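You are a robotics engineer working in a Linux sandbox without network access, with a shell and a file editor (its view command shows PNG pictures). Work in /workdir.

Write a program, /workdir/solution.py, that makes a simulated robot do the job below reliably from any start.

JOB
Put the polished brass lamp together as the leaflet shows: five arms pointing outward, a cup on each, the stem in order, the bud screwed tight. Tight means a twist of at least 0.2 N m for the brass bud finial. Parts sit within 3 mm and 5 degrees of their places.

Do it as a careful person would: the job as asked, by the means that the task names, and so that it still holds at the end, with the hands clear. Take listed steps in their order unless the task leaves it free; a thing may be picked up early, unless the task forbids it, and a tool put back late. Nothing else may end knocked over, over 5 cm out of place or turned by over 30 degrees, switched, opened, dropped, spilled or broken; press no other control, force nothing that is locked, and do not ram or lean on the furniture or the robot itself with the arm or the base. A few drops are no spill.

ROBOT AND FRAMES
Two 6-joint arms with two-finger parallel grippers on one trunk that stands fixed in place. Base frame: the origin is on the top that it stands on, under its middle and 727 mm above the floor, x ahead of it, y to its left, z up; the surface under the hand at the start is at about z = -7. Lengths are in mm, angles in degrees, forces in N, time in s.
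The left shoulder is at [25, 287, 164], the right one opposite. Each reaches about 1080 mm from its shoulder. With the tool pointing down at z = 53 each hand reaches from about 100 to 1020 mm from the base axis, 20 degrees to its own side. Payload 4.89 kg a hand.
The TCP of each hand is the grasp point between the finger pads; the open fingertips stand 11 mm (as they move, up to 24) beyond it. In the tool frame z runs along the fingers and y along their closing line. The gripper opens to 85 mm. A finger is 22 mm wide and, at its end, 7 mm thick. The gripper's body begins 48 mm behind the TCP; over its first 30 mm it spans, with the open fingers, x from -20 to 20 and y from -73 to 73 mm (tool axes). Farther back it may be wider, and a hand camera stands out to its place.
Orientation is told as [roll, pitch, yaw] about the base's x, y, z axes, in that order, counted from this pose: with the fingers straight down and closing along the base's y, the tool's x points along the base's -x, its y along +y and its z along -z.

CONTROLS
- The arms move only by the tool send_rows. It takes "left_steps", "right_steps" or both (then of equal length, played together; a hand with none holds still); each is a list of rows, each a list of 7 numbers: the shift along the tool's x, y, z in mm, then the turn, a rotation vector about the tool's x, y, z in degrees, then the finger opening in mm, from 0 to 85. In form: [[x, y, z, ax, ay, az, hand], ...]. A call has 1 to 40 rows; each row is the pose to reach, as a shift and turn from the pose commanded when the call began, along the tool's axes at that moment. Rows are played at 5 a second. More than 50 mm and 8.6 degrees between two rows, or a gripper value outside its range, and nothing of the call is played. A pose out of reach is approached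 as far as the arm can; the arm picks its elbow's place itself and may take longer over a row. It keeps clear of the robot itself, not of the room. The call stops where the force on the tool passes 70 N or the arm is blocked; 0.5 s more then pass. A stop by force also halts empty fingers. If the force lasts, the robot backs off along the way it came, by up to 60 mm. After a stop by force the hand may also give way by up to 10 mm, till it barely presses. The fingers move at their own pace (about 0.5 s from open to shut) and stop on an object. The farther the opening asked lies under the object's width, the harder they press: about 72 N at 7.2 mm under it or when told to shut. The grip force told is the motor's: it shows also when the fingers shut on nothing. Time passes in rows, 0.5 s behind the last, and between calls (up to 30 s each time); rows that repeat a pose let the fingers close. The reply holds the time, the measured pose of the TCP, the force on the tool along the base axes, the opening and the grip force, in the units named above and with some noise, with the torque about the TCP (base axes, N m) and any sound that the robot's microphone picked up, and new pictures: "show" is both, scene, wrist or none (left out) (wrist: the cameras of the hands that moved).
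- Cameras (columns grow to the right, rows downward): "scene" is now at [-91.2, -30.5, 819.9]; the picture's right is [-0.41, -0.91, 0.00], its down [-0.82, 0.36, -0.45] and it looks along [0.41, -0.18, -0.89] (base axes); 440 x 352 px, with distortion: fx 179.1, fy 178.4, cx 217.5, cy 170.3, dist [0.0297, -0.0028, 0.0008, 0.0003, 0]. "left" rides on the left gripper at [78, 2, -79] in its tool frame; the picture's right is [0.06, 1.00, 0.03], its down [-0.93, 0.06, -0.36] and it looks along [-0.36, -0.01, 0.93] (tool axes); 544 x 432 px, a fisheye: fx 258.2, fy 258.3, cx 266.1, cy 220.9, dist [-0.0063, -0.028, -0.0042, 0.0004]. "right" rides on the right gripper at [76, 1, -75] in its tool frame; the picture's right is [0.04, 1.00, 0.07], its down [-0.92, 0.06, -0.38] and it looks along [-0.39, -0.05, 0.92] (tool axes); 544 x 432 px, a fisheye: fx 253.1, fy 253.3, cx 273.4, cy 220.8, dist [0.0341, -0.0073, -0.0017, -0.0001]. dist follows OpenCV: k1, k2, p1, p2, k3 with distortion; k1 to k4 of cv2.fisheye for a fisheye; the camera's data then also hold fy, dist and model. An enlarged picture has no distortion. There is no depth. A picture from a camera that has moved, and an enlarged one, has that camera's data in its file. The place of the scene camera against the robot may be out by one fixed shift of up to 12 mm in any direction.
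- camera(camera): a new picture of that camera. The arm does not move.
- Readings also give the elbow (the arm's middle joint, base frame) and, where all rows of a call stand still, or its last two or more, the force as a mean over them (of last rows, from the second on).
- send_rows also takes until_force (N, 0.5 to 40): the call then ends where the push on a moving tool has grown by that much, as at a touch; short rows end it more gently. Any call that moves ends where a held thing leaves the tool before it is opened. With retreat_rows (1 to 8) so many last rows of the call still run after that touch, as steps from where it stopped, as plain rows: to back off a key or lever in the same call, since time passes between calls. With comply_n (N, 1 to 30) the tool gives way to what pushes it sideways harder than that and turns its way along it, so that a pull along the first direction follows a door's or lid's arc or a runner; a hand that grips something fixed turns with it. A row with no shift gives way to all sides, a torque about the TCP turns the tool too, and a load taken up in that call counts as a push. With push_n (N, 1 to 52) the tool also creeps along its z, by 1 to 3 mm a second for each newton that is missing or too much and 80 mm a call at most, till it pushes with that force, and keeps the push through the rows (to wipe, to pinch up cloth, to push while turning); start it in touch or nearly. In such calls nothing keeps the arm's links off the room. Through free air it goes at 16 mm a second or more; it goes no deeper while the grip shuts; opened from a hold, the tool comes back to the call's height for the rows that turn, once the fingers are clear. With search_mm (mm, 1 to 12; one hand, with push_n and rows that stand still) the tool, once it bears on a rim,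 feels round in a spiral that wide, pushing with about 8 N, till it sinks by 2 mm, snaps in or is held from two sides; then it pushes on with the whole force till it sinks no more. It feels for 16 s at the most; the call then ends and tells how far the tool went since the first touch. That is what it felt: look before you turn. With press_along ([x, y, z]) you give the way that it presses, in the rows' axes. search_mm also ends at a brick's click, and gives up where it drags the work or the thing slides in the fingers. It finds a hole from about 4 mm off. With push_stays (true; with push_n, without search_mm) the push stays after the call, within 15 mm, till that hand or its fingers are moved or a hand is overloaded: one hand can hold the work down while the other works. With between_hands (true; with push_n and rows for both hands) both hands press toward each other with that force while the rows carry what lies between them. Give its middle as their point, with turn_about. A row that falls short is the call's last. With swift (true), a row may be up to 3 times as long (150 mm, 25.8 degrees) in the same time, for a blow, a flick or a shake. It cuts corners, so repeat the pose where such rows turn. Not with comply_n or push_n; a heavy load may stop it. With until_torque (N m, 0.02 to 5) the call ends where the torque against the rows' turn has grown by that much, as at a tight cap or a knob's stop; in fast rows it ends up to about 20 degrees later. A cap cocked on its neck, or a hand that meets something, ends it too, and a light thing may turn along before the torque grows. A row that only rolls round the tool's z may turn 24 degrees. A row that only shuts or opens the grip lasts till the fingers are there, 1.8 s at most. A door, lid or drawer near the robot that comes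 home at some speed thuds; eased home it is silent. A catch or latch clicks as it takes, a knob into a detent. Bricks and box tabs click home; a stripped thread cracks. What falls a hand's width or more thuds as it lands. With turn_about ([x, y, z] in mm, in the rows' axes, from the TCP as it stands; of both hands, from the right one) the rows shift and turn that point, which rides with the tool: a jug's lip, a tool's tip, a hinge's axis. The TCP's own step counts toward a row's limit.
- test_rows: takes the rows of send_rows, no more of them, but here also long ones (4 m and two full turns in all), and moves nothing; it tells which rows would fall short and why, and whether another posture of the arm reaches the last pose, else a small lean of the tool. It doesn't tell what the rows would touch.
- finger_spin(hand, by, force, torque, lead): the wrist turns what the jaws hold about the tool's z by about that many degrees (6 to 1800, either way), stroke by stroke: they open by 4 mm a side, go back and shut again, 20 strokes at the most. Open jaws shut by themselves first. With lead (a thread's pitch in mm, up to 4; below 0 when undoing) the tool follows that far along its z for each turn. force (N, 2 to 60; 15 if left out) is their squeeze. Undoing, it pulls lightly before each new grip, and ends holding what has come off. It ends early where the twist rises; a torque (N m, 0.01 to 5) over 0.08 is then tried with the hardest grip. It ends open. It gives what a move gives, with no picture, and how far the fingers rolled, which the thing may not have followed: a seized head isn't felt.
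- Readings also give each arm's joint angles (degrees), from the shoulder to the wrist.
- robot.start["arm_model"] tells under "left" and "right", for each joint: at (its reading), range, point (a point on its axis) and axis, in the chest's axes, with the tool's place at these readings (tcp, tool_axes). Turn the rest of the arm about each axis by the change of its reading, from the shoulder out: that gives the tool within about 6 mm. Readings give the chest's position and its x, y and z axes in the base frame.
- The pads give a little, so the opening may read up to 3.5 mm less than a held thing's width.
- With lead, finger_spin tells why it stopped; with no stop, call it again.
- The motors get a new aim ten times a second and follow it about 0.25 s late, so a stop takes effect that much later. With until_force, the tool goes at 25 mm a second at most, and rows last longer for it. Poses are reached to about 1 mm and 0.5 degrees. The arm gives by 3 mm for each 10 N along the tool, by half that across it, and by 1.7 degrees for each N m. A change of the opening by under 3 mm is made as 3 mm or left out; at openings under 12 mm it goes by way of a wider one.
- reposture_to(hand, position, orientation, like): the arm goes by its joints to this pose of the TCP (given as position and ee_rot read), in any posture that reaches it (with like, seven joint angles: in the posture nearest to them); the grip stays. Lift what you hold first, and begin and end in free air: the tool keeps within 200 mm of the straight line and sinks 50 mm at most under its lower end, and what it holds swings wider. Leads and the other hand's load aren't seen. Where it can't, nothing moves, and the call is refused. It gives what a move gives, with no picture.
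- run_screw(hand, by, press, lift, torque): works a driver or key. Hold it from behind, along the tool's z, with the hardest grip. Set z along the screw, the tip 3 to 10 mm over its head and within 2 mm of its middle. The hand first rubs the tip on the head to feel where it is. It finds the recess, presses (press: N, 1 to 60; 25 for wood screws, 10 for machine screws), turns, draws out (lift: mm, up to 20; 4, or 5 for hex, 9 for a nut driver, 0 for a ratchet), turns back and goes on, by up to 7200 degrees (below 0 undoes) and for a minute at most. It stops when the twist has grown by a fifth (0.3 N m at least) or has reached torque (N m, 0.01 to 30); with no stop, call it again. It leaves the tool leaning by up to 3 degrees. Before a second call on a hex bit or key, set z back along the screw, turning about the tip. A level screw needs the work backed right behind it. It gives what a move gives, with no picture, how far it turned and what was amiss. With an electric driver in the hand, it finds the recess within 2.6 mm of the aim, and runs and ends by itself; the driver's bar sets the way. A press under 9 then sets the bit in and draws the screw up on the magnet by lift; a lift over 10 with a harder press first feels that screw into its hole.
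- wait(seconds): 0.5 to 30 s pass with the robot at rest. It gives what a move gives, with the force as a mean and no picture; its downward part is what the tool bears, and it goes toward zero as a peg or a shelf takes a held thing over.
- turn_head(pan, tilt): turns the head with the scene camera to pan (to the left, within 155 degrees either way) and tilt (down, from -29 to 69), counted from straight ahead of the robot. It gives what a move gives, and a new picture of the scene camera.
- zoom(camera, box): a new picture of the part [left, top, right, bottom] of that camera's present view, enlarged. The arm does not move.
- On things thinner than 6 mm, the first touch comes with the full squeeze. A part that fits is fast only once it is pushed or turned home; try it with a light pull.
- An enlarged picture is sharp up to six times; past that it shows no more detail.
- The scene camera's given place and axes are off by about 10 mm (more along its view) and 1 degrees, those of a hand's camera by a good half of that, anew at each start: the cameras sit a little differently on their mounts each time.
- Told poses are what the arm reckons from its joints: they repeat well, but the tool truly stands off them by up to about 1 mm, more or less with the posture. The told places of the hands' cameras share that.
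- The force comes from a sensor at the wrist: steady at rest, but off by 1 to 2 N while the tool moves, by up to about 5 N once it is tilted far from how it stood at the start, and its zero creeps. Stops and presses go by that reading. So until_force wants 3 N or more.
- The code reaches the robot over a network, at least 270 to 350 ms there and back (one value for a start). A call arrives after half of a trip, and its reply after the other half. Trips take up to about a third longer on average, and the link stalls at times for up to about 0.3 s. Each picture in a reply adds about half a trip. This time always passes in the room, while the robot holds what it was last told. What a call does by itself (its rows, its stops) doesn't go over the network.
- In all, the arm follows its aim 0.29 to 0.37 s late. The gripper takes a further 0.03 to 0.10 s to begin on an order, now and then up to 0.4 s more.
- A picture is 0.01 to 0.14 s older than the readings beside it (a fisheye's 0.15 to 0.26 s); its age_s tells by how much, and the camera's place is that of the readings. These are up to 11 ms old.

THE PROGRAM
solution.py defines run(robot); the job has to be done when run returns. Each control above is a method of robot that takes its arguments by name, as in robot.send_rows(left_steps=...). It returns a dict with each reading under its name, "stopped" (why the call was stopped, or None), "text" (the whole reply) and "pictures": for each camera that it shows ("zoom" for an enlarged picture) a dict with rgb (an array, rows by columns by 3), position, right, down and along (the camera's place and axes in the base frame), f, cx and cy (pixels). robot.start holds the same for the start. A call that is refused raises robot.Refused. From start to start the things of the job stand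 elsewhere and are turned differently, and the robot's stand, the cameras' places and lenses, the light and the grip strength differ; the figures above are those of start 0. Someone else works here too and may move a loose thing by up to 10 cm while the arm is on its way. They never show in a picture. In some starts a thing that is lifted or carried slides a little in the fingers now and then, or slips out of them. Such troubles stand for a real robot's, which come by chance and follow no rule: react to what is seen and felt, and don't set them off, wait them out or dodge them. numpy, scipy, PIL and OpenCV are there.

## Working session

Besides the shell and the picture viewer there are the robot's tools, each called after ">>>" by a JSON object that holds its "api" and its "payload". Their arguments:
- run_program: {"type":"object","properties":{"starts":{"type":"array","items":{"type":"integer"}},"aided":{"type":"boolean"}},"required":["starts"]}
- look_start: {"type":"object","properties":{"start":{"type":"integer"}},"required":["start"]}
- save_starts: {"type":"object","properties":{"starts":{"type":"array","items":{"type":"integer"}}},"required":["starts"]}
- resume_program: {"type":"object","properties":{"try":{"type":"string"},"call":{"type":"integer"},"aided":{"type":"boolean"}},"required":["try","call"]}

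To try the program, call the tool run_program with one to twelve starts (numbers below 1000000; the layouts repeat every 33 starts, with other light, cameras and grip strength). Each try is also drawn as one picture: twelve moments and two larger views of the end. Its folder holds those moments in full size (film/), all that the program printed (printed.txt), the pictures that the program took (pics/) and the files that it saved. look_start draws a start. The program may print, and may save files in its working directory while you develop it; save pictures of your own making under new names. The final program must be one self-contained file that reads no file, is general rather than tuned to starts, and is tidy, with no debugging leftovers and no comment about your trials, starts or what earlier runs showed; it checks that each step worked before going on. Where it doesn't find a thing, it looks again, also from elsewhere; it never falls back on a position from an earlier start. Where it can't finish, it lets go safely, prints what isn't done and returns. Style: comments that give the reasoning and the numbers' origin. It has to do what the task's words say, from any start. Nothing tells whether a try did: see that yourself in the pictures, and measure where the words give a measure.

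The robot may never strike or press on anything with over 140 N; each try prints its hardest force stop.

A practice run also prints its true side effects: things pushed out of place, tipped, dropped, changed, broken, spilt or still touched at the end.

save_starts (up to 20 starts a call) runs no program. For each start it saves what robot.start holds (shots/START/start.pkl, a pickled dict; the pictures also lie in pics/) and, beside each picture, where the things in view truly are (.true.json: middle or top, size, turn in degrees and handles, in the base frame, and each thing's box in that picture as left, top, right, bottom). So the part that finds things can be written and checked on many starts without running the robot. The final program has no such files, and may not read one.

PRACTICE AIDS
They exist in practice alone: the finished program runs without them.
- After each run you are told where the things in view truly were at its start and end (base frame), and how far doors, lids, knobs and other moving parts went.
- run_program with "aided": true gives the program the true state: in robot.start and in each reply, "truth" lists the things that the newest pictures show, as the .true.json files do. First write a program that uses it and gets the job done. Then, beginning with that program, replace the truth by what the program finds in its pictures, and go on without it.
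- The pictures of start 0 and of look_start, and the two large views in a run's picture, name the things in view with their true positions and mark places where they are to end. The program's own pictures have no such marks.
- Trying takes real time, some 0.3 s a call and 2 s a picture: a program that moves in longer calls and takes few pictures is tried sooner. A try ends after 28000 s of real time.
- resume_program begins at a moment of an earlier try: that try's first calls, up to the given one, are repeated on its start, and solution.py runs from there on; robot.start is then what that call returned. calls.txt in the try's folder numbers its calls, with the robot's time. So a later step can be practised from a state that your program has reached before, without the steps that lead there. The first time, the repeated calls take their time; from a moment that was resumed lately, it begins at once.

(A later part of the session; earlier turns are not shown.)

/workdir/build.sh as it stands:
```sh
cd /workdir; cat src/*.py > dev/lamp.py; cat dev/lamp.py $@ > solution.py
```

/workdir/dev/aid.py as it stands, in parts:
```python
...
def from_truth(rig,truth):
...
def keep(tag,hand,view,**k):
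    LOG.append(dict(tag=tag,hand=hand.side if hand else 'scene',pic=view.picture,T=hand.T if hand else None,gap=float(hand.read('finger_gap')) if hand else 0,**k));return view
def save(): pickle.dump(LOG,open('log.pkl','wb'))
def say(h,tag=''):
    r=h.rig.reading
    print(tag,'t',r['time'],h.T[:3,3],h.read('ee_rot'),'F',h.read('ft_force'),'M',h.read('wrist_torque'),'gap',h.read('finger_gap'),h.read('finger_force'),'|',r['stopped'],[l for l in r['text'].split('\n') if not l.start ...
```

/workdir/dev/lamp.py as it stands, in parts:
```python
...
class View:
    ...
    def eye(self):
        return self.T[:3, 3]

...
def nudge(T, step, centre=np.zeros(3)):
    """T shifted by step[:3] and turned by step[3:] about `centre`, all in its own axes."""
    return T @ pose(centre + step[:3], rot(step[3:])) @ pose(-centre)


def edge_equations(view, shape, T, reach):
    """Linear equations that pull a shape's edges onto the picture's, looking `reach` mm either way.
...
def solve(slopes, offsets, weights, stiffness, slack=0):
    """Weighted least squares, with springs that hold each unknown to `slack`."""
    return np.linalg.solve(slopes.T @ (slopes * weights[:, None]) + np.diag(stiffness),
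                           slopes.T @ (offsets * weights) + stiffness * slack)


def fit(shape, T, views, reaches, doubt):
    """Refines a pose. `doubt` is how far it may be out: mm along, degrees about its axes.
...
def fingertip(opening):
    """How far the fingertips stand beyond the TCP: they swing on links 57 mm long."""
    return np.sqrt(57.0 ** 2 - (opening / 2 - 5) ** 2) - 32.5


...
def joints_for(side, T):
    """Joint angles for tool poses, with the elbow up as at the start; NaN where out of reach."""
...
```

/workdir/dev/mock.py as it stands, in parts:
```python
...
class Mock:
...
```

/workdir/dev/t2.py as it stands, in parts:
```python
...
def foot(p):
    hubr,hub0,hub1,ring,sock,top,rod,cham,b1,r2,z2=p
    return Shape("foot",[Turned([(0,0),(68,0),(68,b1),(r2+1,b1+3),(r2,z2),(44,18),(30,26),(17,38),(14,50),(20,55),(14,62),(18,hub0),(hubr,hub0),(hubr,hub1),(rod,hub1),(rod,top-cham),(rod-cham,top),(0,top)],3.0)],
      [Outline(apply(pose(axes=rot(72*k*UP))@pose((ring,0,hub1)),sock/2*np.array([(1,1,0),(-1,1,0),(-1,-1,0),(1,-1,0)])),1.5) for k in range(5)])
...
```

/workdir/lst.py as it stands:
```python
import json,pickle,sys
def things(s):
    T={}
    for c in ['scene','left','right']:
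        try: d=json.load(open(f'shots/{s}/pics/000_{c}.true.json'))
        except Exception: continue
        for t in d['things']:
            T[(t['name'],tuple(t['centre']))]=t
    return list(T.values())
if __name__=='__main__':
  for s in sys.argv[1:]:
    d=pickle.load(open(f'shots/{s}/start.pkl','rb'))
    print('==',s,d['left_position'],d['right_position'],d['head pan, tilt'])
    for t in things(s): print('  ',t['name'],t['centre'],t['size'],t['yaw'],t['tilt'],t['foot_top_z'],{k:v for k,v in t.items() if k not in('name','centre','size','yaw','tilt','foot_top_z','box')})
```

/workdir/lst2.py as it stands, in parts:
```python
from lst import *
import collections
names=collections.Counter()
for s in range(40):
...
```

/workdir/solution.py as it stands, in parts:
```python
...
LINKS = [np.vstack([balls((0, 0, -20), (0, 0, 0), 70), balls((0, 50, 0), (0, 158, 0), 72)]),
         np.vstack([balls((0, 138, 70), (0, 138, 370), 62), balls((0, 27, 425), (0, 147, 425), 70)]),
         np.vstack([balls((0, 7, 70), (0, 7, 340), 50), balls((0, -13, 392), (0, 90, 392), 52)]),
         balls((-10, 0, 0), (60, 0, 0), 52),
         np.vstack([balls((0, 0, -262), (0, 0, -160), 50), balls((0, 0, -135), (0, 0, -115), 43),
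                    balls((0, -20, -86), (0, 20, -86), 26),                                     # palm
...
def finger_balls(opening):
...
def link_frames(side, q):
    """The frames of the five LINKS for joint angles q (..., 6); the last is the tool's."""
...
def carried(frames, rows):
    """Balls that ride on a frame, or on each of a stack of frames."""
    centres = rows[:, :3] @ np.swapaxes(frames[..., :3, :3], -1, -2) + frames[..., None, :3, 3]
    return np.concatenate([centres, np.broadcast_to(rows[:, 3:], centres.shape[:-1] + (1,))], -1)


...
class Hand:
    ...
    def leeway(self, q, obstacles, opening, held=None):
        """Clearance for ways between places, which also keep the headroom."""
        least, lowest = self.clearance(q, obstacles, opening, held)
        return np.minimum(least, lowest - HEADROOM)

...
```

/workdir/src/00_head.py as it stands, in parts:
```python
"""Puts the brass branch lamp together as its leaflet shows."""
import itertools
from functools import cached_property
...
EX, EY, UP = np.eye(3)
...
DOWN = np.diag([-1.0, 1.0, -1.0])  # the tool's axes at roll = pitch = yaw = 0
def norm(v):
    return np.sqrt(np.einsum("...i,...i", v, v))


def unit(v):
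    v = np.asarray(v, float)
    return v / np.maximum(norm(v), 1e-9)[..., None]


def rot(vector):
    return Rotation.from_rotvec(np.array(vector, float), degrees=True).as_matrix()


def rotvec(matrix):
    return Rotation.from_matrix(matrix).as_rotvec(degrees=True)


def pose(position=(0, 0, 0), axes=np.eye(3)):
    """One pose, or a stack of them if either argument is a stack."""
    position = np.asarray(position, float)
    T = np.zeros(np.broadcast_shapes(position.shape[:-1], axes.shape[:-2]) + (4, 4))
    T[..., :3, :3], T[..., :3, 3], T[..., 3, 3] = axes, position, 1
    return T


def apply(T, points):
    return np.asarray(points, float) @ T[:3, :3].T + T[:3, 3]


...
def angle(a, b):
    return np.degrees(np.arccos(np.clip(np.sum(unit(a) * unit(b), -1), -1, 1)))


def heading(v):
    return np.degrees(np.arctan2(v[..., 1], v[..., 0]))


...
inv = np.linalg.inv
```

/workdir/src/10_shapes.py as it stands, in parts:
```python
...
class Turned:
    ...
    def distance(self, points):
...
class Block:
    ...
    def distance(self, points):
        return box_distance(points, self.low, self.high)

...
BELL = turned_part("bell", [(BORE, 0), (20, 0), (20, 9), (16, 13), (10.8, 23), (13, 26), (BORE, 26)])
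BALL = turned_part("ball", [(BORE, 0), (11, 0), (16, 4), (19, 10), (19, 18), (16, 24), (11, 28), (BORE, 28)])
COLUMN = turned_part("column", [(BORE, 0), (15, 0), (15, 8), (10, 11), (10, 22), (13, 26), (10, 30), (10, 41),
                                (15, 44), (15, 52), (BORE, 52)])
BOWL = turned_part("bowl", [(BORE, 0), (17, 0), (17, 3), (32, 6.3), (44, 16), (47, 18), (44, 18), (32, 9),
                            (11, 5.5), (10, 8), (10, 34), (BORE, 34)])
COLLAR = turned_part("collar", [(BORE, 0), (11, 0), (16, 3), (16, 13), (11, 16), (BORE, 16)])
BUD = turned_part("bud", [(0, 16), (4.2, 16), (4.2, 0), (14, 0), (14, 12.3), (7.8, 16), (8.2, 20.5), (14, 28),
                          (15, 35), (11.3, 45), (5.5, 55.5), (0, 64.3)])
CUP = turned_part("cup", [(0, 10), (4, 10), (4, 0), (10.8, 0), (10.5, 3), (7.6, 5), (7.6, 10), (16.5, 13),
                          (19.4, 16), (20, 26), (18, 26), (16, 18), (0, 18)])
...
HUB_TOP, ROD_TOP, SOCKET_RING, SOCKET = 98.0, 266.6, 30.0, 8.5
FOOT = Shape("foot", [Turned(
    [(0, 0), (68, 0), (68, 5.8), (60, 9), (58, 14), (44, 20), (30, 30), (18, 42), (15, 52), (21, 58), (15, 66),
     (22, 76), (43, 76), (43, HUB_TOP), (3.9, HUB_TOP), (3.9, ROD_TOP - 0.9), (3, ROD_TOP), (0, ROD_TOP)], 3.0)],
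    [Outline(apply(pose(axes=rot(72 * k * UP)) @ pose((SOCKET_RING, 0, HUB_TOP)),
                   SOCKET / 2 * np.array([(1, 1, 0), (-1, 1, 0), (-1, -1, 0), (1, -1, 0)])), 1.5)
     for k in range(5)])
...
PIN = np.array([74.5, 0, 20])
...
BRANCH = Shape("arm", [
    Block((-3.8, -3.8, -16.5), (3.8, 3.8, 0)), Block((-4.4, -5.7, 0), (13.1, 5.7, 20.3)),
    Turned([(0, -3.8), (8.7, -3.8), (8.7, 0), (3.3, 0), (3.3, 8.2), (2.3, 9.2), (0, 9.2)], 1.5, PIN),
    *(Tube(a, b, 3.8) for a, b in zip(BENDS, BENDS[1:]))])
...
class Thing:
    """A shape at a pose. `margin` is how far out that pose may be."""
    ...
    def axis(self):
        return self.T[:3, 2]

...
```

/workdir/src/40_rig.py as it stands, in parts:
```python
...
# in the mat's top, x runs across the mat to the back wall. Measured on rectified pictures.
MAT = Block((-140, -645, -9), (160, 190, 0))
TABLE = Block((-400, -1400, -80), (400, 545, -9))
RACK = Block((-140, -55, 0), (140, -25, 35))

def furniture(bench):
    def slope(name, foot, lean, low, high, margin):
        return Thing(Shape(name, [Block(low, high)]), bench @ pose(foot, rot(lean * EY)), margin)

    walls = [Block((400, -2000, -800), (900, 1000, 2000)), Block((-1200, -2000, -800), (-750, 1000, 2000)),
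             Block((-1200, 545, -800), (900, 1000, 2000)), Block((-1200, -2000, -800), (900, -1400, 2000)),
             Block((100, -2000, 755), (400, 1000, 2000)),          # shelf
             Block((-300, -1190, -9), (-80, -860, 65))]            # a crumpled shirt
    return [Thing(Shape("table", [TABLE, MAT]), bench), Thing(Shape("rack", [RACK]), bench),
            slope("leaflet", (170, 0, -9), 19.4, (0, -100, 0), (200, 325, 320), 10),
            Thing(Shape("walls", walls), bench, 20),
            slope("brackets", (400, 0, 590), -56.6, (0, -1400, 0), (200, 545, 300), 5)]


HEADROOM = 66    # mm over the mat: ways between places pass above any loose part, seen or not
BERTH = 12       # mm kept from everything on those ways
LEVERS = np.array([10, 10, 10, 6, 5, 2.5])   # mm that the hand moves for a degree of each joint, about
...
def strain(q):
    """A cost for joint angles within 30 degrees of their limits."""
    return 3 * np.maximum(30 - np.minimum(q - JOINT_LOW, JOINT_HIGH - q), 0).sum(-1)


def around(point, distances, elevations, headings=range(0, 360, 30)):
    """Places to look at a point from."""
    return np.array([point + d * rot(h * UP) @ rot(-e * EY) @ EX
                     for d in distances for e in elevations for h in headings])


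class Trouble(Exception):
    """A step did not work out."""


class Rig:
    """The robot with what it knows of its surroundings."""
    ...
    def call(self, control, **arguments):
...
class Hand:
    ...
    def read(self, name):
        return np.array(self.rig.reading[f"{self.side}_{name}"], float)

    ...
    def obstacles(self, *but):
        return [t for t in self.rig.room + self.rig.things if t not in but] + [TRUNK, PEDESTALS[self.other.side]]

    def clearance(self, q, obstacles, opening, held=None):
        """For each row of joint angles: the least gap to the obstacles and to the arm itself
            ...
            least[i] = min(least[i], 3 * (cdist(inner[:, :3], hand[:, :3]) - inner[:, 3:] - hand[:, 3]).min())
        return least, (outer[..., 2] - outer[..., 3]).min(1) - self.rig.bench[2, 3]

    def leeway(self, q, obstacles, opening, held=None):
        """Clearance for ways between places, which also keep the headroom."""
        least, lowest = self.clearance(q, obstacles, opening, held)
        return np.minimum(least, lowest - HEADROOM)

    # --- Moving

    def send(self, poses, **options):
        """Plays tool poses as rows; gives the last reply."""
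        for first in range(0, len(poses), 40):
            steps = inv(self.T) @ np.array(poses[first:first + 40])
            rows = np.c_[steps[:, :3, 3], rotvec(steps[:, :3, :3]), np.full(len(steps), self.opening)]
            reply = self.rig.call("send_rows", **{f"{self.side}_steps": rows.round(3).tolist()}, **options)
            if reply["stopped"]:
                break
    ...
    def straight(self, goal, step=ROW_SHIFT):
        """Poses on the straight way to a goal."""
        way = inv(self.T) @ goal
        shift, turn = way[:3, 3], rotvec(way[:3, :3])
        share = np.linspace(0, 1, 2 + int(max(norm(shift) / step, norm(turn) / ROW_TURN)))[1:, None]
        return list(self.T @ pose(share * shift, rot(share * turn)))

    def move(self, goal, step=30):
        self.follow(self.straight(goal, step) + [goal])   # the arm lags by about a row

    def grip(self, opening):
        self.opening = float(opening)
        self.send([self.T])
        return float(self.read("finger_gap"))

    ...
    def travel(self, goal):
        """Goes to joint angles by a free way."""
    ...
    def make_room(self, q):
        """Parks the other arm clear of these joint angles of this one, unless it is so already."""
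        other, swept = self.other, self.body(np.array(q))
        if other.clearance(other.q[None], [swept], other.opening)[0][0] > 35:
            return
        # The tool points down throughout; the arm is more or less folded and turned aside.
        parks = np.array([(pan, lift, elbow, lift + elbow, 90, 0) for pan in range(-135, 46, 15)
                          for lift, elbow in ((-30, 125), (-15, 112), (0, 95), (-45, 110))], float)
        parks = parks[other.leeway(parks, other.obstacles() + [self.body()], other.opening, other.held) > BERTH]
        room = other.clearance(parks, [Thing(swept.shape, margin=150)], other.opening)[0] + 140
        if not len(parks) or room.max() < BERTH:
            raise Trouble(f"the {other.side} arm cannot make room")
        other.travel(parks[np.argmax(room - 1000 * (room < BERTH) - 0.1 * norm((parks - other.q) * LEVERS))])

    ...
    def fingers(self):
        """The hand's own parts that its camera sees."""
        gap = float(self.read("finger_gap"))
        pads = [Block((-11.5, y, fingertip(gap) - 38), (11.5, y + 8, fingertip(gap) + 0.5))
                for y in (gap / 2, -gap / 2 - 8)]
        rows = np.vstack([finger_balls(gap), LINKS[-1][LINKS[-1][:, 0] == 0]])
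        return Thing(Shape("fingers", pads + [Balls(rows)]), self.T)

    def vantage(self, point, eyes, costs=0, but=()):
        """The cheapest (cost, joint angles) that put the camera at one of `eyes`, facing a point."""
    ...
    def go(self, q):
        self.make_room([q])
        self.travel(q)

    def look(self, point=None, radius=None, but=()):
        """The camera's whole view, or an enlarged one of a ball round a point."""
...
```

View /workdir/pics/m0.png

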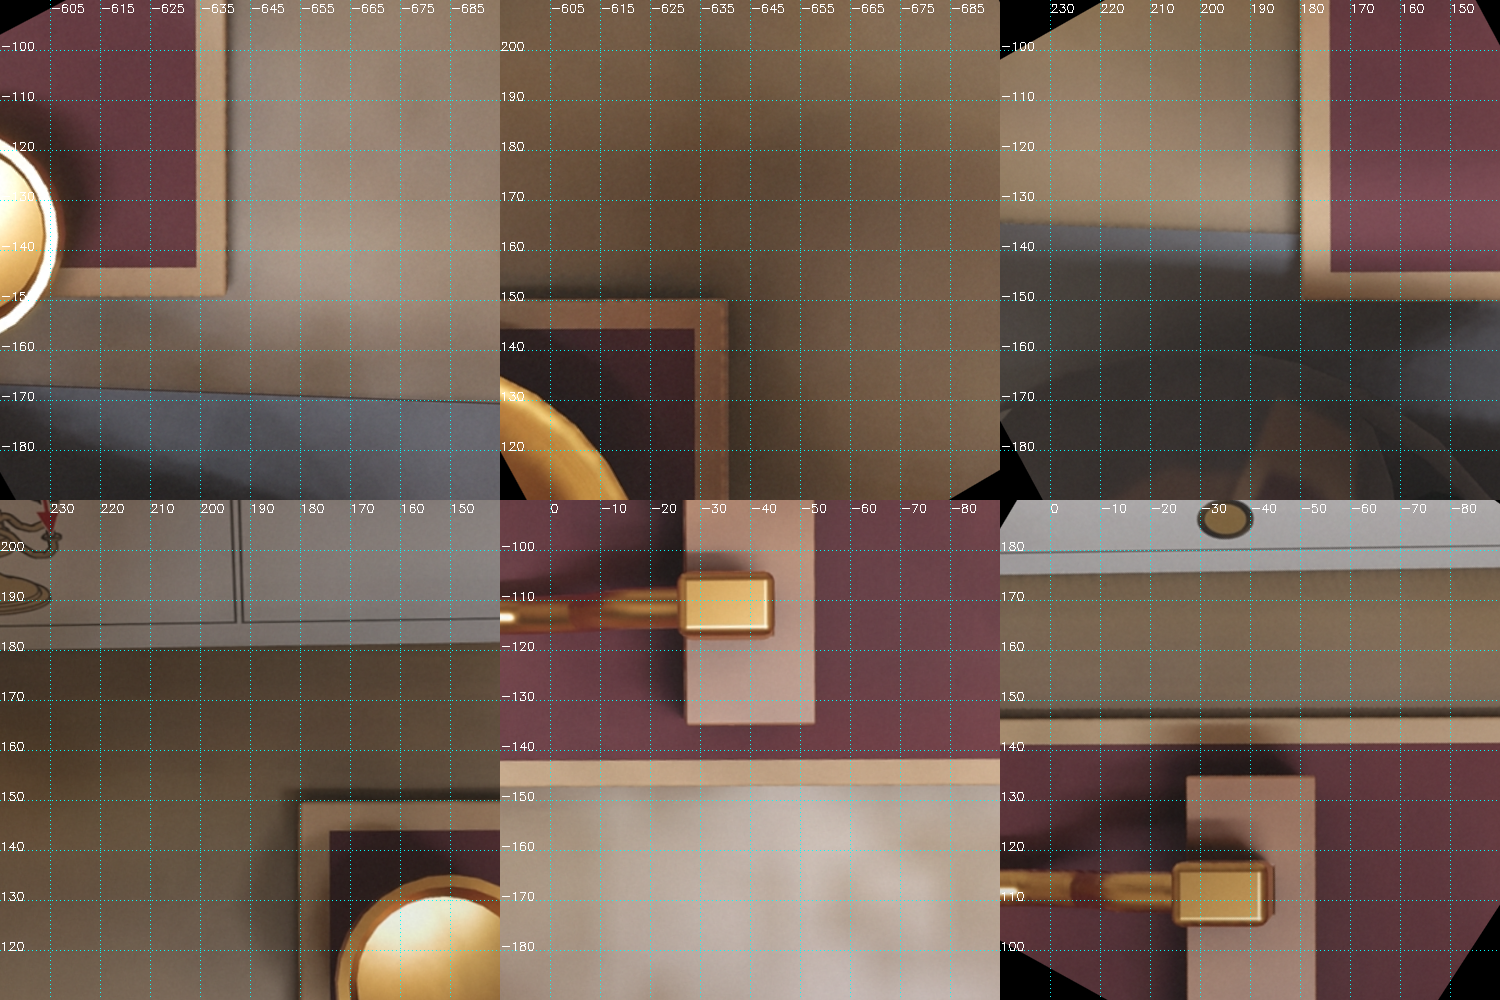

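```bash
cd /workdir && python3 - <<'E'
s=open('src/40_rig.py').read()
s=s.replace("MAT = Block((-140, -645, -9), (160, 190, 0))","MAT = Block((-150, -640, -9), (150, 180, 0))").replace("RACK = Block((-140, -55, 0), (140, -25, 35))","RACK = Block((-135, -53, 0), (135, -27, 35))").replace('(170, 0, -9), 19.4','(175, 0, -9), 19.4')
s=s.replace('''    # --- Moving
''','''    def way_to(self, poses, costs, opening, but=(), load=None, rise=40, slanting=False):
        """The cheapest Way to one of the tool poses, or None.

        `load` is what the hand holds on the way in or out, if anything, in the frame of each pose;
        the way goes straight up by `rise` at least or, if `slanting`, back along the fingers.
        """
        q = joints_for(self.side, poses)
        costs = costs + strain(q) + 0.04 * norm((q - self.q) * LEVERS)
        order = np.argsort(costs)[:np.isfinite(costs).sum()]
        if not len(order):
            return None
        ground, others = self.rig.room[:2], self.obstacles(*but, *self.rig.room[:2]) + [self.other.shoulder]
        order = order[self.clearance(q[order], ground + others, opening)[0] > 0.3]
        lengths, best = np.r_[0:30:7.5, 30:rise + 170:15], None
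        for i, slant in itertools.product(order, range(1 + slanting)):
            if best and costs[i] + 30 * slant >= best.cost:
                continue
            out = -poses[i, :3, 2] if slant else UP
            line = joints_for(self.side, pose(np.outer(lengths, out)) @ poses[i])
            line = line[:np.argmax(np.r_[np.isnan(line[:, 0]), True])]
            room, lowest = self.clearance(line, ground + others + list(but), opening, load and load[i])
            free = np.flatnonzero((np.minimum(room, lowest - HEADROOM) > BERTH) & (lengths[:len(line)] >= rise))
            if not len(free):
                continue
            line = line[:free[0] + 1]
            least = self.clearance(line, others, opening)[0].min()
            if slanting:   # a part that is picked may brush a neighbour, but must not be lifted into the lamp
                least = min(least, self.clearance(line, others, opening, load[i])[0].min() + 5)
            cost = costs[i] + 30 * slant + 1.5 * max(12 - least, 0) ** 2
            if least > 0.3 and (not best or cost < best.cost):
                best = Way(cost, poses[i], lengths[free[0]] * out, line, load and load[i], opening)
        return best

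    # --- Moving
''')
s=s.replace('''class Trouble(Exception):''','''# A straight way between a tool pose T and free air: `out` is the shift, q the joint angles along it.
Way = collections.namedtuple("Way", "cost T out q load opening")


class Trouble(Exception):''')
open('src/40_rig.py','w').write(s)
s=open('src/00_head.py').read()
s=s.replace("import itertools","import collections\nimport itertools")
open('src/00_head.py','w').write(s)
E
cat > dev/e6.py <<'E'
Grip=collections.namedtuple('Grip','point width inset pitches')
GRIPS={BRANCH:Grip((4.4,0,13),12,8.5,(-22,-30,-40)),
 BELL:Grip((0,0,8.5),40,5,(-40,-48)),BALL:Grip((0,0,14),38,8,(-40,-48)),COLUMN:Grip((0,0,48),30,8.5,(0,-20,-40,-48)),
 BOWL:Grip((0,0,26),20,9,(0,-15,15)),COLLAR:Grip((0,0,10),32,7,(0,-15,15)),BUD:Grip((0,0,33),30,8.5,(45,-45)),CUP:Grip((0,0,22),40,8.5,(0,-15,-30,15,30))}
def grasps(thing,g,pitch):
    if thing.shape is BRANCH: turns=[0]
    elif angle(thing.axis,UP)<8: turns=np.arange(0,360,15)
    else: turns=heading(UP@thing.T[:3,:3])+np.array([0,180])
    R=thing.T[:3,:3]@rot(np.outer(turns,UP))@rot(pitch*EY)@DOWN
    if thing.shape is BRANCH: R=thing.T[:3,:3]@rot([180*UP])@rot(pitch*EY)@DOWN
    pad=np.c_[np.clip(-2*R[:,2,0],-1,1)*max(11-g.inset,0),np.zeros(len(R)),np.full(len(R),fingertip(g.width)-g.inset)]
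    return pose(apply(thing.T,g.point),R)@pose(-pad)
def plan(rig,thing,goal,rise,g=None,hands=None):
    g=g or GRIPS[thing.shape];best=None
    for h in hands or rig.hands:
        for k,pitch in enumerate(g.pitches):
            P=grasps(thing,g,pitch)
            a=h.way_to(P,10*k,g.width+16,[thing],[Thing(thing.shape,inv(p)@thing.T) for p in P],slanting=True)
            if not a: continue
            turns=[0] if thing.shape is BRANCH else np.arange(0,360,12)
            Q=goal@pose(axes=rot(np.outer(turns,UP)))@inv(a.load.T)
            rig.things.remove(thing);b=h.way_to(Q,0,g.width+10,[],[a.load]*len(Q),rise);rig.things.append(thing)
            if b and (not best or a.cost+b.cost<best[0]): best=a.cost+b.cost,h,a,b,pitch
    if not best: raise Trouble('no plan '+thing.shape.name)
    print('PLAN',thing.shape.name,best[1].side,'pitch',best[4],'cost %.0f %.0f'%(best[2].cost,best[3].cost),best[2].out,best[3].out)
    return best[1:4]
def calibrate(h,foot):
    V=[];p=foot.T[:3,3]+(0,0,80);h0=heading(h.shoulder.T[:3,3]-p)
    for d,e,a in ((260,45,-70),(260,65,0),(240,30,30),(260,55,100)):
        c,q=h.vantage(p,around(p,[d],[e],h0+a+np.array([-20,0,20])),but=[foot])
        if q is None: continue
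        h.go(q);V.append(keep('foot',h,h.look(p,70,[foot])))
    T=foot.T;m=np.eye(4)
    for reach in (10,10,8,6,5,4,3,2,1.5,1,1,.7,.7):
        for v in V: v.T=v.told@m
        a,b,o,s=map(np.concatenate,zip(*(edge_equations(v,FOOT,T,reach) for v in V)))
        st=solve(np.c_[a,b],o,s/reach**2,1/np.array([20,20,20,1e-3,1e-3,20,10,10,10,1,1,1.])**2)
        T=nudge(T,st[:6],FOOT.centre);m=nudge(m,st[6:])
    h.mount=m;foot.T=T;print('cal',h.side,len(V),T[:3,3],m[:3,3],rotvec(m[:3,:3]),s.mean())
def diff(A,B): return np.r_[B[:3,3]-A[:3,3],rotvec(B[:3,:3]@A[:3,:3].T)]
def in_hand(h):
    T=h.T@h.held.T;sh=h.held.shape
    v=keep('held '+sh.name,h,h.look(apply(T,sh.centre),sh.radius*1.1,[h.held]),at=T)
    T2,s=fit(sh,T,[v],(2,1.5,1,1,.7,.5,.5),[1,1,1,3,3,3 if sh is BRANCH else 0])
    print('  in hand',diff(h.held.T,inv(h.T)@T2),len(s),s.mean().round(2));h.held.T=inv(h.T)@T2
def pick(h,thing,a):
    rig=h.rig;h.opening=a.opening;h.make_room(a.q);h.travel(a.q[-1]);sh=thing.shape
    v=keep('pre '+sh.name,h,h.look(thing.centre,sh.radius*1.5,[thing]),at=thing.T)
    T,s=fit(sh,thing.T,[v],(3,2,1.5,1,1,.7,.5),[2,2,.3,2,2,2] if sh is BRANCH else [2,2,.3,0,0,0] if thing.axis[2]>.9 else [2,2,2,4,4,0])
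    print('  pre',diff(thing.T,T),s.mean().round(2));thing.T=T
    G=T@inv(a.load.T);h.move(pose(unit(a.out)*25)@G)
    h.send(h.straight(G,5),until_force=8);say(h,'  down');h.grip(0);say(h,'  grip')
    rig.things.remove(thing);h.held=Thing(sh,inv(h.T)@T)
    h.move(pose(unit(a.out)*25)@h.T,8);say(h,'  lifted');h.move(pose(a.out)@G)
def insert(h,thing,b,entry,target=None,push=8):
    rig=h.rig;goal=b.T@b.load.T;h.make_room(b.q);h.travel(b.q[-1]);in_hand(h)
    if target is not None:
        c=apply(target.T,(0,0,90)) if target.shape is FOOT else target.centre
        v=keep('target '+target.shape.name,h,h.look(c,60,[target]),at=target.T)
        T,s=fit(target.shape,target.T,[v],(3,2,1.5,1,1,.7,.5),[2,2,.2,0,0,2] if target.shape is FOOT else [.5,.5,.2,2,2,3])
        print('  target',diff(target.T,T),len(s),s.mean().round(2));goal=T@inv(target.T)@goal;target.T=T
    G=goal@inv(h.held.T);up=goal[:3,2]
    h.move(pose(up*(entry+4))@G,20);print('  err',diff(pose(up*(entry+4))@G,h.T));say(h,'  above')
    keep('above',h,h.look(goal[:3,3]+up*entry,25))
    height=lambda:(h.T@h.held.T)[2,3]-goal[2,3]
    r=h.send(h.straight(pose(up*max(entry-8,-2))@G,2),until_force=4);say(h,'  enter h=%.1f'%height())
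    if entry and height()>entry-3:
        r=h.send([h.T]*2,push_n=push,search_mm=3,press_along=(-up@h.T[:3,:3]).tolist());say(h,'  search h=%.1f'%height())
        d=diff(G,h.T);print('  found at',d);G=pose(d[:3]-up*(d[:3]@up))@G
    if height()>1:
        r=h.send(h.straight(pose(-2*up)@G,5),until_force=6);say(h,'  seat h=%.1f'%height())
    return G
def release(h,thing,b):
    thing.T=h.T@h.held.T;h.held=None;thing.margin=0;h.rig.things.append(thing)
    h.grip(b.opening);say(h,'  open');h.move(pose(b.out)@b.T)
    v=keep('placed '+thing.shape.name,h,h.look(thing.centre,thing.shape.radius*1.5,[thing]),at=thing.T)
    T,s=fit(thing.shape,thing.T,[v],(3,2,1.5,1,1,.7,.5),[.5,.5,2,3,3,3 if thing.shape is BRANCH else 0])
    print('  placed',diff(b.T@b.load.T,T),s.mean().round(2));thing.T=T
def run(robot):
    rig=Rig(robot);from_truth(rig,robot.start['truth'])
    bud=Thing(BUD,pose([132,-70,14],rot(90*EX))@pose(-BUD.centre),0);rig.things.append(bud)
    L,R=rig.hands;foot=rig.things[0];by=lambda s:[t for t in rig.things if t.shape is s]
    try:
        calibrate(R,foot);calibrate(L,foot)
        arms=by(BRANCH);cups=by(CUP)
        for k,t in enumerate(arms):
            t.T=rig.bench@pose((56*k-112,-40,35.6),rot(90*UP)@rot(3*EY))
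            goal=foot.T@pose(axes=rot(72*k*UP))@pose((30,0,HUB_TOP))
            h,a,b=plan(rig,t,goal,45);pick(h,t,a);insert(h,t,b,16.5,foot);release(h,t,b)
        z=HUB_TOP
        for s in (BELL,BALL,COLUMN,BOWL,COLLAR):
            t=by(s)[0];drop=22*(s is BELL);goal=foot.T@pose((0,0,z+drop));e=ROD_TOP-z-drop
            h,a,b=plan(rig,t,goal,e+25);pick(h,t,a);insert(h,t,b,e,foot if s is BELL else None);release(h,t,b);t.T=foot.T@pose((0,0,z));z+=s.height
        goal=pose((250,-230,foot.T[2,3]))
        h,a,b=plan(rig,bud,goal,40);pick(h,bud,a);insert(h,bud,b,0);release(h,bud,b);bud.T=pose(bud.T[:3,3])
        goal=foot.T@pose((0,0,z))
        h,a,b=plan(rig,bud,goal,40,Grip((0,0,33),30,26,(0,)));pick(h,bud,a);insert(h,bud,b,ROD_TOP-z)
        for i in range(4):
            rig.call('finger_spin',hand=h.side,by=1800,force=15,torque=.35,lead=1.25);say(h,'spin')
            if rig.reading['stopped']: break
        release(h,bud,b)
        for t,arm in zip(cups,arms):
            goal=arm.T@pose(PIN)
            h,a,b=plan(rig,t,goal,50);pick(h,t,a);insert(h,t,b,9.2,arm);release(h,t,b)
    except Exception: traceback.print_exc()
    save()
E
sh build.sh dev/aid.py dev/e6.py && cat >> dev/mock.py <<'E'
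E
python3 - <<'E'
import sys;sys.path.insert(0,'/workdir/dev');sys.path.insert(0,'/workdir')
import mock,solution as S,numpy as np,time
S.fit=lambda sh,T,*a:(T,np.ones(3));S.calibrate=lambda *a:0;S.say=lambda *a:0;S.save=lambda:0
mock.Mock.finger_spin=lambda s,**k:s.r
S.print=lambda *a,**k: print(*a,round(time.process_time(),1)) if a[0]=='PLAN' else 0
m=mock.Mock(2);S.run(m);print(m.r['time'])
E
```

```text
PLAN arm right pitch -22 cost 76 199 [ 0.  0. 75.] [ 0.  0. 45.] 0.7
0.0Traceback (most recent call last):
  File "/workdir/solution.py", line 982, in run
    h,a,b=plan(rig,t,goal,45);pick(h,t,a);insert(h,t,b,16.5,foot);release(h,t,b)
                              ~~~~^^^^^^^
  File "/workdir/solution.py", line 940, in pick
    rig=h.rig;h.opening=a.opening;h.make_room(a.q);h.travel(a.q[-1]);sh=thing.shape
                                  ~~~~~~~~~~~^^^^^
  File "/workdir/solution.py", line 824, in make_room
    raise Trouble(f"the {other.side} arm cannot make room")
solution.Trouble: the left arm cannot make room
```

```bash
cd /workdir && cat > dev/m1.py <<'E'
import sys;sys.path.insert(0,'/workdir/dev');sys.path.insert(0,'/workdir')
import mock,solution as S,numpy as np,time
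from solution import *
m=mock.Mock(2);rig=Rig(m);from_truth(rig,m.start['truth']);L,R=rig.hands
for lift, elbow in ((-30, 125), (-15, 112), (0, 95), (-45, 110),(-20,130),(-5,115)):
    parks=np.array([(pan, lift, elbow, lift + elbow, 90, 0) for pan in range(-135, 91, 15)],float)
    print(lift,elbow,link_frames('left',parks[9])[-1][:3,3],L.leeway(parks,L.obstacles(),85).round(),R.leeway(parks,R.obstacles(),85).round(),sep='\n')
E
python3 dev/m1.py
```

```text
-30
125
[338.01 286.   256.  ]
[-33. -43. -37.  -8.  39.  51.  36.  37.  55.  60.  60.  60.  60.  58.  44.  34.]
[48. 60. 60. 60. 58. 58. 60. 60. 60. 60. 60. 60. 60. 58. 44. 48.]
-15
112
[439.08 286.   284.85]
[-107. -132. -135. -109.  -58.   18.   36.   37.   55.   60.   60.   56.   60.   60.  -29.  -52.]
[ 48.  60.  60.  60.  58.  58.  60.  60.  60.  60.  60.  48.  60.  60. -29. -52.]
0
95
[550.51 286.   312.93]
[-189. -231. -244. -220. -164.  -76.   -4.   -8.   -8.    9.   50.   54.   27.   60.   39.  -64.]
[ 48.  60.  60.  60.  58.  58.  60.  60.  53.  60.  60.  52.  27.  60.  39. -64.]
-45
110
[214.75 286.   388.29]
[ 58.  60.  60.  60.  47.  29.   3.  37.  55.  60.  60.  60.  50.  -1. -35. -53.]
[48. 60. 60. 60. 47. 29.  3. 42. 60. 60. 60. 56. 60. 60. 60. 60.]
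-20
130
[383.  286.  187.4]
[-66. -83. -81. -53.  -4.  51.  36.  37.  55.  60.  60.  50.  59.  40.   4.   6.]
[48. 60. 60. 60. 58. 58. 60. 60. 60. 60. 60. 44. 53. 40.  4.  6.]
-5
115
[491.32 286.   211.41]
[-145. -178. -186. -161. -108.  -26.   28.   -5.   -2.   22.   60.   20.   12.   60.   -4.  -74.]
[ 48.  60.  60.  60.  58.  58.  60.  60.  60.  60.  60.  11.  12.  60.  -4. -74.]
```

```bash
cd /workdir && python3 - <<'E'
s=open('src/40_rig.py').read()
s=s.replace('''for pan in range(-135, 46, 15)
                          for lift, elbow in ((-30, 125), (-15, 112), (0, 95), (-45, 110))], float)''','''for pan in range(-150, 151, 15)
                          for lift, elbow in ((0, 95), (-15, 112), (-30, 125), (-45, 110), (-45, 140), (-60, 125))], float)''')
s=s.replace('''        costs = costs + strain(q) + 0.04 * norm((q - self.q) * LEVERS)
''','''        crowding = np.maximum(500 - self.other.shoulder.distance(poses[:, :3, 3]), 0)
        costs = costs + strain(q) + 0.04 * norm((q - self.q) * LEVERS) + 0.2 * crowding
''')
open('src/40_rig.py','w').write(s)
E
sh build.sh dev/aid.py dev/e6.py; cat > dev/m2.py <<'E'
import sys;sys.path.insert(0,'/workdir/dev');sys.path.insert(0,'/workdir')
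import mock,solution as S,numpy as np,time
S.fit=lambda sh,T,*a:(T,np.ones(3));S.calibrate=lambda *a:0;S.say=lambda *a:0;S.save=lambda:0
mock.Mock.finger_spin=lambda s,**k:s.r
S.print=lambda *a,**k: print(*a,round(time.process_time(),1)) if a[0]=='PLAN' else 0
m=mock.Mock(2);S.run(m);print(m.r['time'])
E
python3 dev/m2.py
```

```text
PLAN arm right pitch -22 cost 136 209 [ 0.  0. 75.] [ 0.  0. 45.] 0.6
PLAN arm right pitch -22 cost 141 174 [ 0.  0. 75.] [ 0.  0. 45.] 3.2
PLAN arm left pitch -22 cost 121 194 [ 0.  0. 75.] [ 0.  0. 45.] 4.7
PLAN arm left pitch -22 cost 73 202 [ 0.  0. 75.] [ 0.  0. 45.] 5.6
PLAN arm left pitch -22 cost 49 188 [ 0.  0. 75.] [ 0.  0. 45.] 5.8
141.2Traceback (most recent call last):
  File "/workdir/solution.py", line 987, in run
    h,a,b=plan(rig,t,goal,e+25);pick(h,t,a);insert(h,t,b,e,foot if s is BELL else None);release(h,t,b);t.T=foot.T@pose((0,0,z));z+=s.height
          ~~~~^^^^^^^^^^^^^^^^^
  File "/workdir/solution.py", line 918, in plan
    if not best: raise Trouble('no plan '+thing.shape.name)
                 ^^^^^^^^^^^^^^^^^^^^^^^^^^^^^^^^^^^^^^^^^^
solution.Trouble: no plan bell
```

```bash
cd /workdir && cat > dev/m1.py <<'E'
import sys;sys.path.insert(0,'/workdir/dev');sys.path.insert(0,'/workdir')
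from solution import *
foot=Thing(FOOT);arms=[Thing(BRANCH,pose(axes=rot(72*k*UP))@pose((30,0,HUB_TOP))) for k in range(5)]
def gap(P,op,things,rise):
    rows=np.vstack([LINKS[-1],finger_balls(op)]);out=[]
    for p in P:
        b=carried(pose(np.outer(np.arange(0,rise,5),UP))@p,rows);out.append(min((t.distance(b[...,:3])-b[...,3]).min() for t in things))
    return np.array(out)
for p in (0,-15,-22,-26,-30,-35,-40,-50): print('branch',p,gap(grasps(arms[0],GRIPS[BRANCH],p),22,[foot]+arms[1:],60),gap(grasps(arms[0],GRIPS[BRANCH],p),20,arms[1:],60))
for s,z in ((BELL,22),(BALL,26),(COLUMN,54)):
  for p in (0,-20,-30,-35,-40,-45,-50,-60,-70,50,60,70): g=gap(grasps(Thing(s,pose((0,0,HUB_TOP+z))),GRIPS[s],p),GRIPS[s].width+10,[foot]+arms,170);print(s.name,p,g.max().round(1),(g>1).mean().round(2),end='; ')
  print()
for s in (BELL,BALL):
  for p in (-35,-40,-45,-50,50,60,70):
    b=carried(grasps(Thing(s),GRIPS[s],p)[0],np.vstack([LINKS[-1],finger_balls(56)]));l=b[:,2]-b[:,3];print(s.name,p,'hand',l[:17].min().round(1),'fingers',l[17:].min().round(1),end='; ')
E
python3 dev/m1.py
```

```text
branch 0 [-13.17] [11.28]
branch -15 [2.2] [8.69]
branch -22 [2.] [7.89]
branch -26 [1.8] [7.55]
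branch -30 [1.6] [7.3]
branch -35 [1.4] [7.31]
branch -40 [1.2] [7.42]
branch -50 [1.2] [7.9]
bell 0 -47.0 0.0; bell -20 -13.0 0.0; bell -30 -4.4 0.0; bell -35 5.2 1.0; bell -40 6.1 1.0; bell -45 5.7 1.0; bell -50 5.3 1.0; bell -60 4.8 0.79; bell -70 4.6 0.71; bell 50 -0.1 0.0; bell 60 5.2 1.0; bell 70 4.6 0.62; 
ball 0 -41.8 0.0; ball -20 -12.3 0.0; ball -30 -3.4 0.0; ball -35 6.0 1.0; ball -40 10.8 1.0; ball -45 10.3 1.0; ball -50 10.0 1.0; ball -60 9.8 1.0; ball -70 10.0 0.71; ball 50 1.9 1.0; ball 60 10.6 1.0; ball 70 10.0 0.71; 
column 0 7.4 1.0; column -20 9.4 1.0; column -30 14.2 1.0; column -35 16.0 1.0; column -40 16.0 1.0; column -45 16.0 1.0; column -50 16.0 1.0; column -60 16.0 1.0; column -70 16.0 1.0; column 50 16.0 1.0; column 60 16.0 1.0; column 70 16.0 1.0; 
bell -35 hand 30.6 fingers 3.9; bell -40 hand 19.0 fingers 3.6; bell -45 hand 7.1 fingers 3.4; bell -50 hand -5.0 fingers 3.3; bell 50 hand 35.7 fingers 3.3; bell 60 hand 16.4 fingers 3.1; bell 70 hand -3.6 fingers 3.1; ball -35 hand 32.2 fingers 5.4; ball -40 hand 20.4 fingers 5.1; ball -45 hand 8.5 fingers 4.9; ball -50 hand -3.6 fingers 4.7; ball 50 hand 37.2 fingers 4.7; ball 60 hand 18.0 fingers 4.6; ball 70 hand -1.9 fingers 4.8; 
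```

```bash
cd /workdir && python3 - <<'E'
s=open('dev/e6.py').read()
s=s.replace("BELL:Grip((0,0,8.5),40,5,(-40,-48)),BALL:Grip((0,0,14),38,8,(-40,-48))","BELL:Grip((0,0,8.5),40,5,(-38,-44,58)),BALL:Grip((0,0,14),38,8,(-38,-44,58))")
s=s.replace('''            h,a,b=plan(rig,t,goal,e+25);''','''            if s is BELL:
                h,a,b=plan(rig,t,pose((250,-230,foot.T[2,3])),40,Grip((0,0,8.5),40,6.5,(0,20,-20,35)));pick(h,t,a);insert(h,t,b,0);release(h,t,b);t.T=pose(t.T[:3,3])
            h,a,b=plan(rig,t,goal,e+25);''')
s=s.replace("a=h.way_to(P,10*k,g.width+16,","a=h.way_to(P,10*k,g.width+12,")
open('dev/e6.py','w').write(s)
E
sh build.sh dev/aid.py dev/e6.py; python3 dev/m2.py
```

```text
PLAN arm right pitch -22 cost 136 209 [ 0.  0. 75.] [ 0.  0. 45.] 0.6
PLAN arm right pitch -22 cost 141 174 [ 0.  0. 75.] [ 0.  0. 45.] 3.2
PLAN arm left pitch -22 cost 121 194 [ 0.  0. 75.] [ 0.  0. 45.] 4.6
PLAN arm left pitch -22 cost 73 202 [ 0.  0. 75.] [ 0.  0. 45.] 5.6
PLAN arm left pitch -22 cost 49 188 [ 0.  0. 75.] [ 0.  0. 45.] 5.8
PLAN bell right pitch 20 cost 68 61 [ 0.  0. 90.] [ 0.  0. 90.] 7.5
PLAN bell right pitch -38 cost 51 71 [ 0.  0. 90.] [  0.   0. 180.] 10.6
PLAN ball left pitch -38 cost 36 48 [ 0.  0. 90.] [  0.   0. 180.] 11.3
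PLAN column left pitch -20 cost 81 35 [ 0.  0. 90.] [  0.   0. 150.] 14.1
PLAN bowl left pitch 0 cost 65 31 [ 0.  0. 90.] [ 0.  0. 90.] 15.1
PLAN collar left pitch 15 cost 142 24 [-22.28  -6.81  86.93] [ 0.  0. 60.] 15.7
PLAN bud left pitch -45 cost 75 84 [ 0.  0. 90.] [ 0.  0. 90.] 16.2
PLAN bud right pitch 0 cost 113 46 [ 0.  0. 90.] [ 0.  0. 45.] 16.4
PLAN cup right pitch -15 cost 114 21 [ 0.  0. 90.] [ 0.  0. 60.] 17.2
382.4Traceback (most recent call last):
  File "/workdir/solution.py", line 1000, in run
    h,a,b=plan(rig,t,goal,50);pick(h,t,a);insert(h,t,b,9.2,arm);release(h,t,b)
                              ~~~~^^^^^^^
  File "/workdir/solution.py", line 941, in pick
    rig=h.rig;h.opening=a.opening;h.make_room(a.q);h.travel(a.q[-1]);sh=thing.shape
                                  ~~~~~~~~~~~^^^^^
  File "/workdir/solution.py", line 825, in make_room
    raise Trouble(f"the {other.side} arm cannot make room")
solution.Trouble: the left arm cannot make room
```

>>> {"api": "run_program", "payload": {"starts": [2], "aided": true}}

```text
start 2: the program ran to its end; ended at 724 s after 267 calls; force stops 1, the hardest at 70 N; side effects: none; picture: runs/011_start2/film.png
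truly, at the start (base frame, mm): branch lamp foot middle [325.0, -5.0, 142.0], turned -80.0 degrees; brass lamp arm middle [192.0, 223.0, 45.0], turned 92.0 degrees; brass lamp arm middle [248.0, 225.0, 45.0], turned 92.0 degrees; brass lamp arm middle [304.0, 227.0, 45.0], turned 92.0 degrees; brass lamp arm middle [360.0, 230.0, 45.0], turned 92.0 degrees; brass lamp arm middle [415.0, 232.0, 45.0], turned 92.0 degrees; small oil cup middle [75.0, 297.0, 12.0], turned 157.0 degrees; small oil cup middle [193.0, -368.0, 21.0], turned 28.0 degrees; small oil cup middle [326.0, 403.0, 21.0], turned 21.0 degrees; small oil cup middle [412.0, 386.0, 21.0], turned 26.0 degrees; small oil cup middle [285.0, 304.0, 21.0], turned -112.0 degrees; brass bell piece middle [355.0, 140.0, 21.0], turned 52.0 degrees; brass ball piece middle [206.0, 98.0, 22.0], turned 131.0 degrees; brass column middle [317.0, -259.0, 34.0], turned 131.0 degrees; large oil bowl middle [420.0, -350.0, 25.0], turned -98.0 degrees; brass collar middle [197.0, 1.0, 16.0], turned -13.0 degrees
truly, at the end (base frame, mm): branch lamp foot middle [322.0, 4.0, 142.0], turned -77.0 degrees; brass lamp arm middle [316.0, -65.0, 110.0], turned -95.0 degrees; brass lamp arm middle [386.0, -23.0, 110.0], turned -23.0 degrees; brass lamp arm middle [368.0, 56.0, 110.0], turned 49.0 degrees; brass lamp arm middle [286.0, 63.0, 110.0], turned 121.0 degrees; brass lamp arm middle [255.0, -12.0, 110.0], turned -167.0 degrees; small oil cup middle [75.0, 297.0, 12.0], turned 157.0 degrees; small oil cup middle [193.0, -368.0, 21.0], turned 28.0 degrees; small oil cup middle [326.0, 403.0, 21.0], turned 21.0 degrees; small oil cup middle [412.0, 386.0, 21.0], turned 26.0 degrees; small oil cup middle [285.0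, 304.0, 21.0], turned -112.0 degrees; brass bell piece middle [322.0, 4.0, 119.0], turned -152.0 degrees; brass ball piece middle [322.0, 3.0, 146.0], turned 132.0 degrees; large oil bowl middle [322.0, 3.0, 229.0], turned -72.0 degrees; brass collar middle [322.0, 4.0, 254.0], turned -168.0 degrees; brass bud finial middle [322.0, 4.0, 294.0], turned 41.0 degrees
  0.25]
  above t 540.8 [322.7   3.2 309.2] [-0.2 -0.1 39.6] F [ 0.   0.1 -1.6] M [-0.03  0.    0.  ] gap 28.8 94.7 | None ["right joints allow a turn about the tool's z of: [170.0, -170.0]", 'stops so far: 1, the hardest at 70 N']
  enter h=6.8 t 543.4 [322.4   3.7 299.7] [-0.2 -0.1 39.3] F [ 0.8  0.7 -2. ] M [ 0.01  0.03 -0.02] gap 28.8 94.6 | stopped in row 6 (right hand): the force on the tool changed by as much as was asked; the commanded pose now lies on the row's line, as far along as the tool got ["right joints allow a turn about the tool's z of: [170.0, -170.0]", 'stops so far: 1, the hardest at 70 N']
  seat h=6.8 t 544.8 [322.4   3.7 299.7] [-0.2 -0.1 39.3] F [ 0.4  1.2 -1.7] M [-0.01 -0.01  0.  ] gap 28.8 95.1 | stopped in row 2 (right hand): the force on the tool changed by as much as was asked; the commanded pose now lies on the row's line, as far along as the tool got ["right joints allow a turn about the tool's z of: [170.0, -170.0]", 'stops so far: 1, the hardest at 70 N']
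spin t 613.1 [322.6   4.5 296.2] [   0.5    0.6 -110.4] F [0.3 0.3 0. ] M [-0.07  0.02  0.  ] gap 42.4 0.1 | None ['stops so far: 1, the hardest at 70 N', 'fingers rolled: 1050.0', 'strokes: 7']
spin t 682.5 [322.5   4.2 294.1] [   0.5    0.6 -110. ] F [-0.1  0.4 -0.3] M [-0.07 -0.04 -0.02] gap 42.4 0.1 | None ['stops so far: 1, the hardest at 70 N', 'fingers rolled: 900.0', 'strokes: 6']
spin t 719.1 [322.4   3.9 293.8] [-0.8 -0.1 72.9] F [-0.2  0.3 -0.5] M [-0.07 -0.05 -0.01] gap 42.4 0.1 | the twist at the wrist rose to the torque asked for ['stops so far: 1, the hardest at 70 N', 'fingers rolled: 224.0', 'strokes: 4']
  open t 721.0 [322.4   3.9 293.8] [-0.8 -0.1 72.9] F [-0.3  0.3 -0.5] M [-0.07 -0.07 -0.02] gap 39.2 0.2 | None ["right joints allow a turn about the tool's z of: [200.0, -140.0]", 'stops so far: 1, the hardest at 70 N']
  placed [-0.14  0.18 -0.72  0.11 -0.06 33.55] 0.77
PLAN cup right pitch -15 cost 114 20 [ 0.  0. 90.] [ 0.  0. 60.]
Traceback (most recent call last):
  File "solution.py", line 1000, in run
    h,a,b=plan(rig,t,goal,50);pick(h,t,a);insert(h,t,b,9.2,arm);release(h,t,b)
                              ~~~~^^^^^^^
  File "solution.py", line 941, in pick
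    rig=h.rig;h.opening=a.opening;h.make_room(a.q);h.travel(a.q[-1]);sh=thing.shape
                                  ~~~~~~~~~~~^^^^^
  File "solution.py", line 825, in make_room
    raise Trouble(f"the {other.side} arm cannot make room")
<run_path>.Trouble: the left arm cannot make room
```

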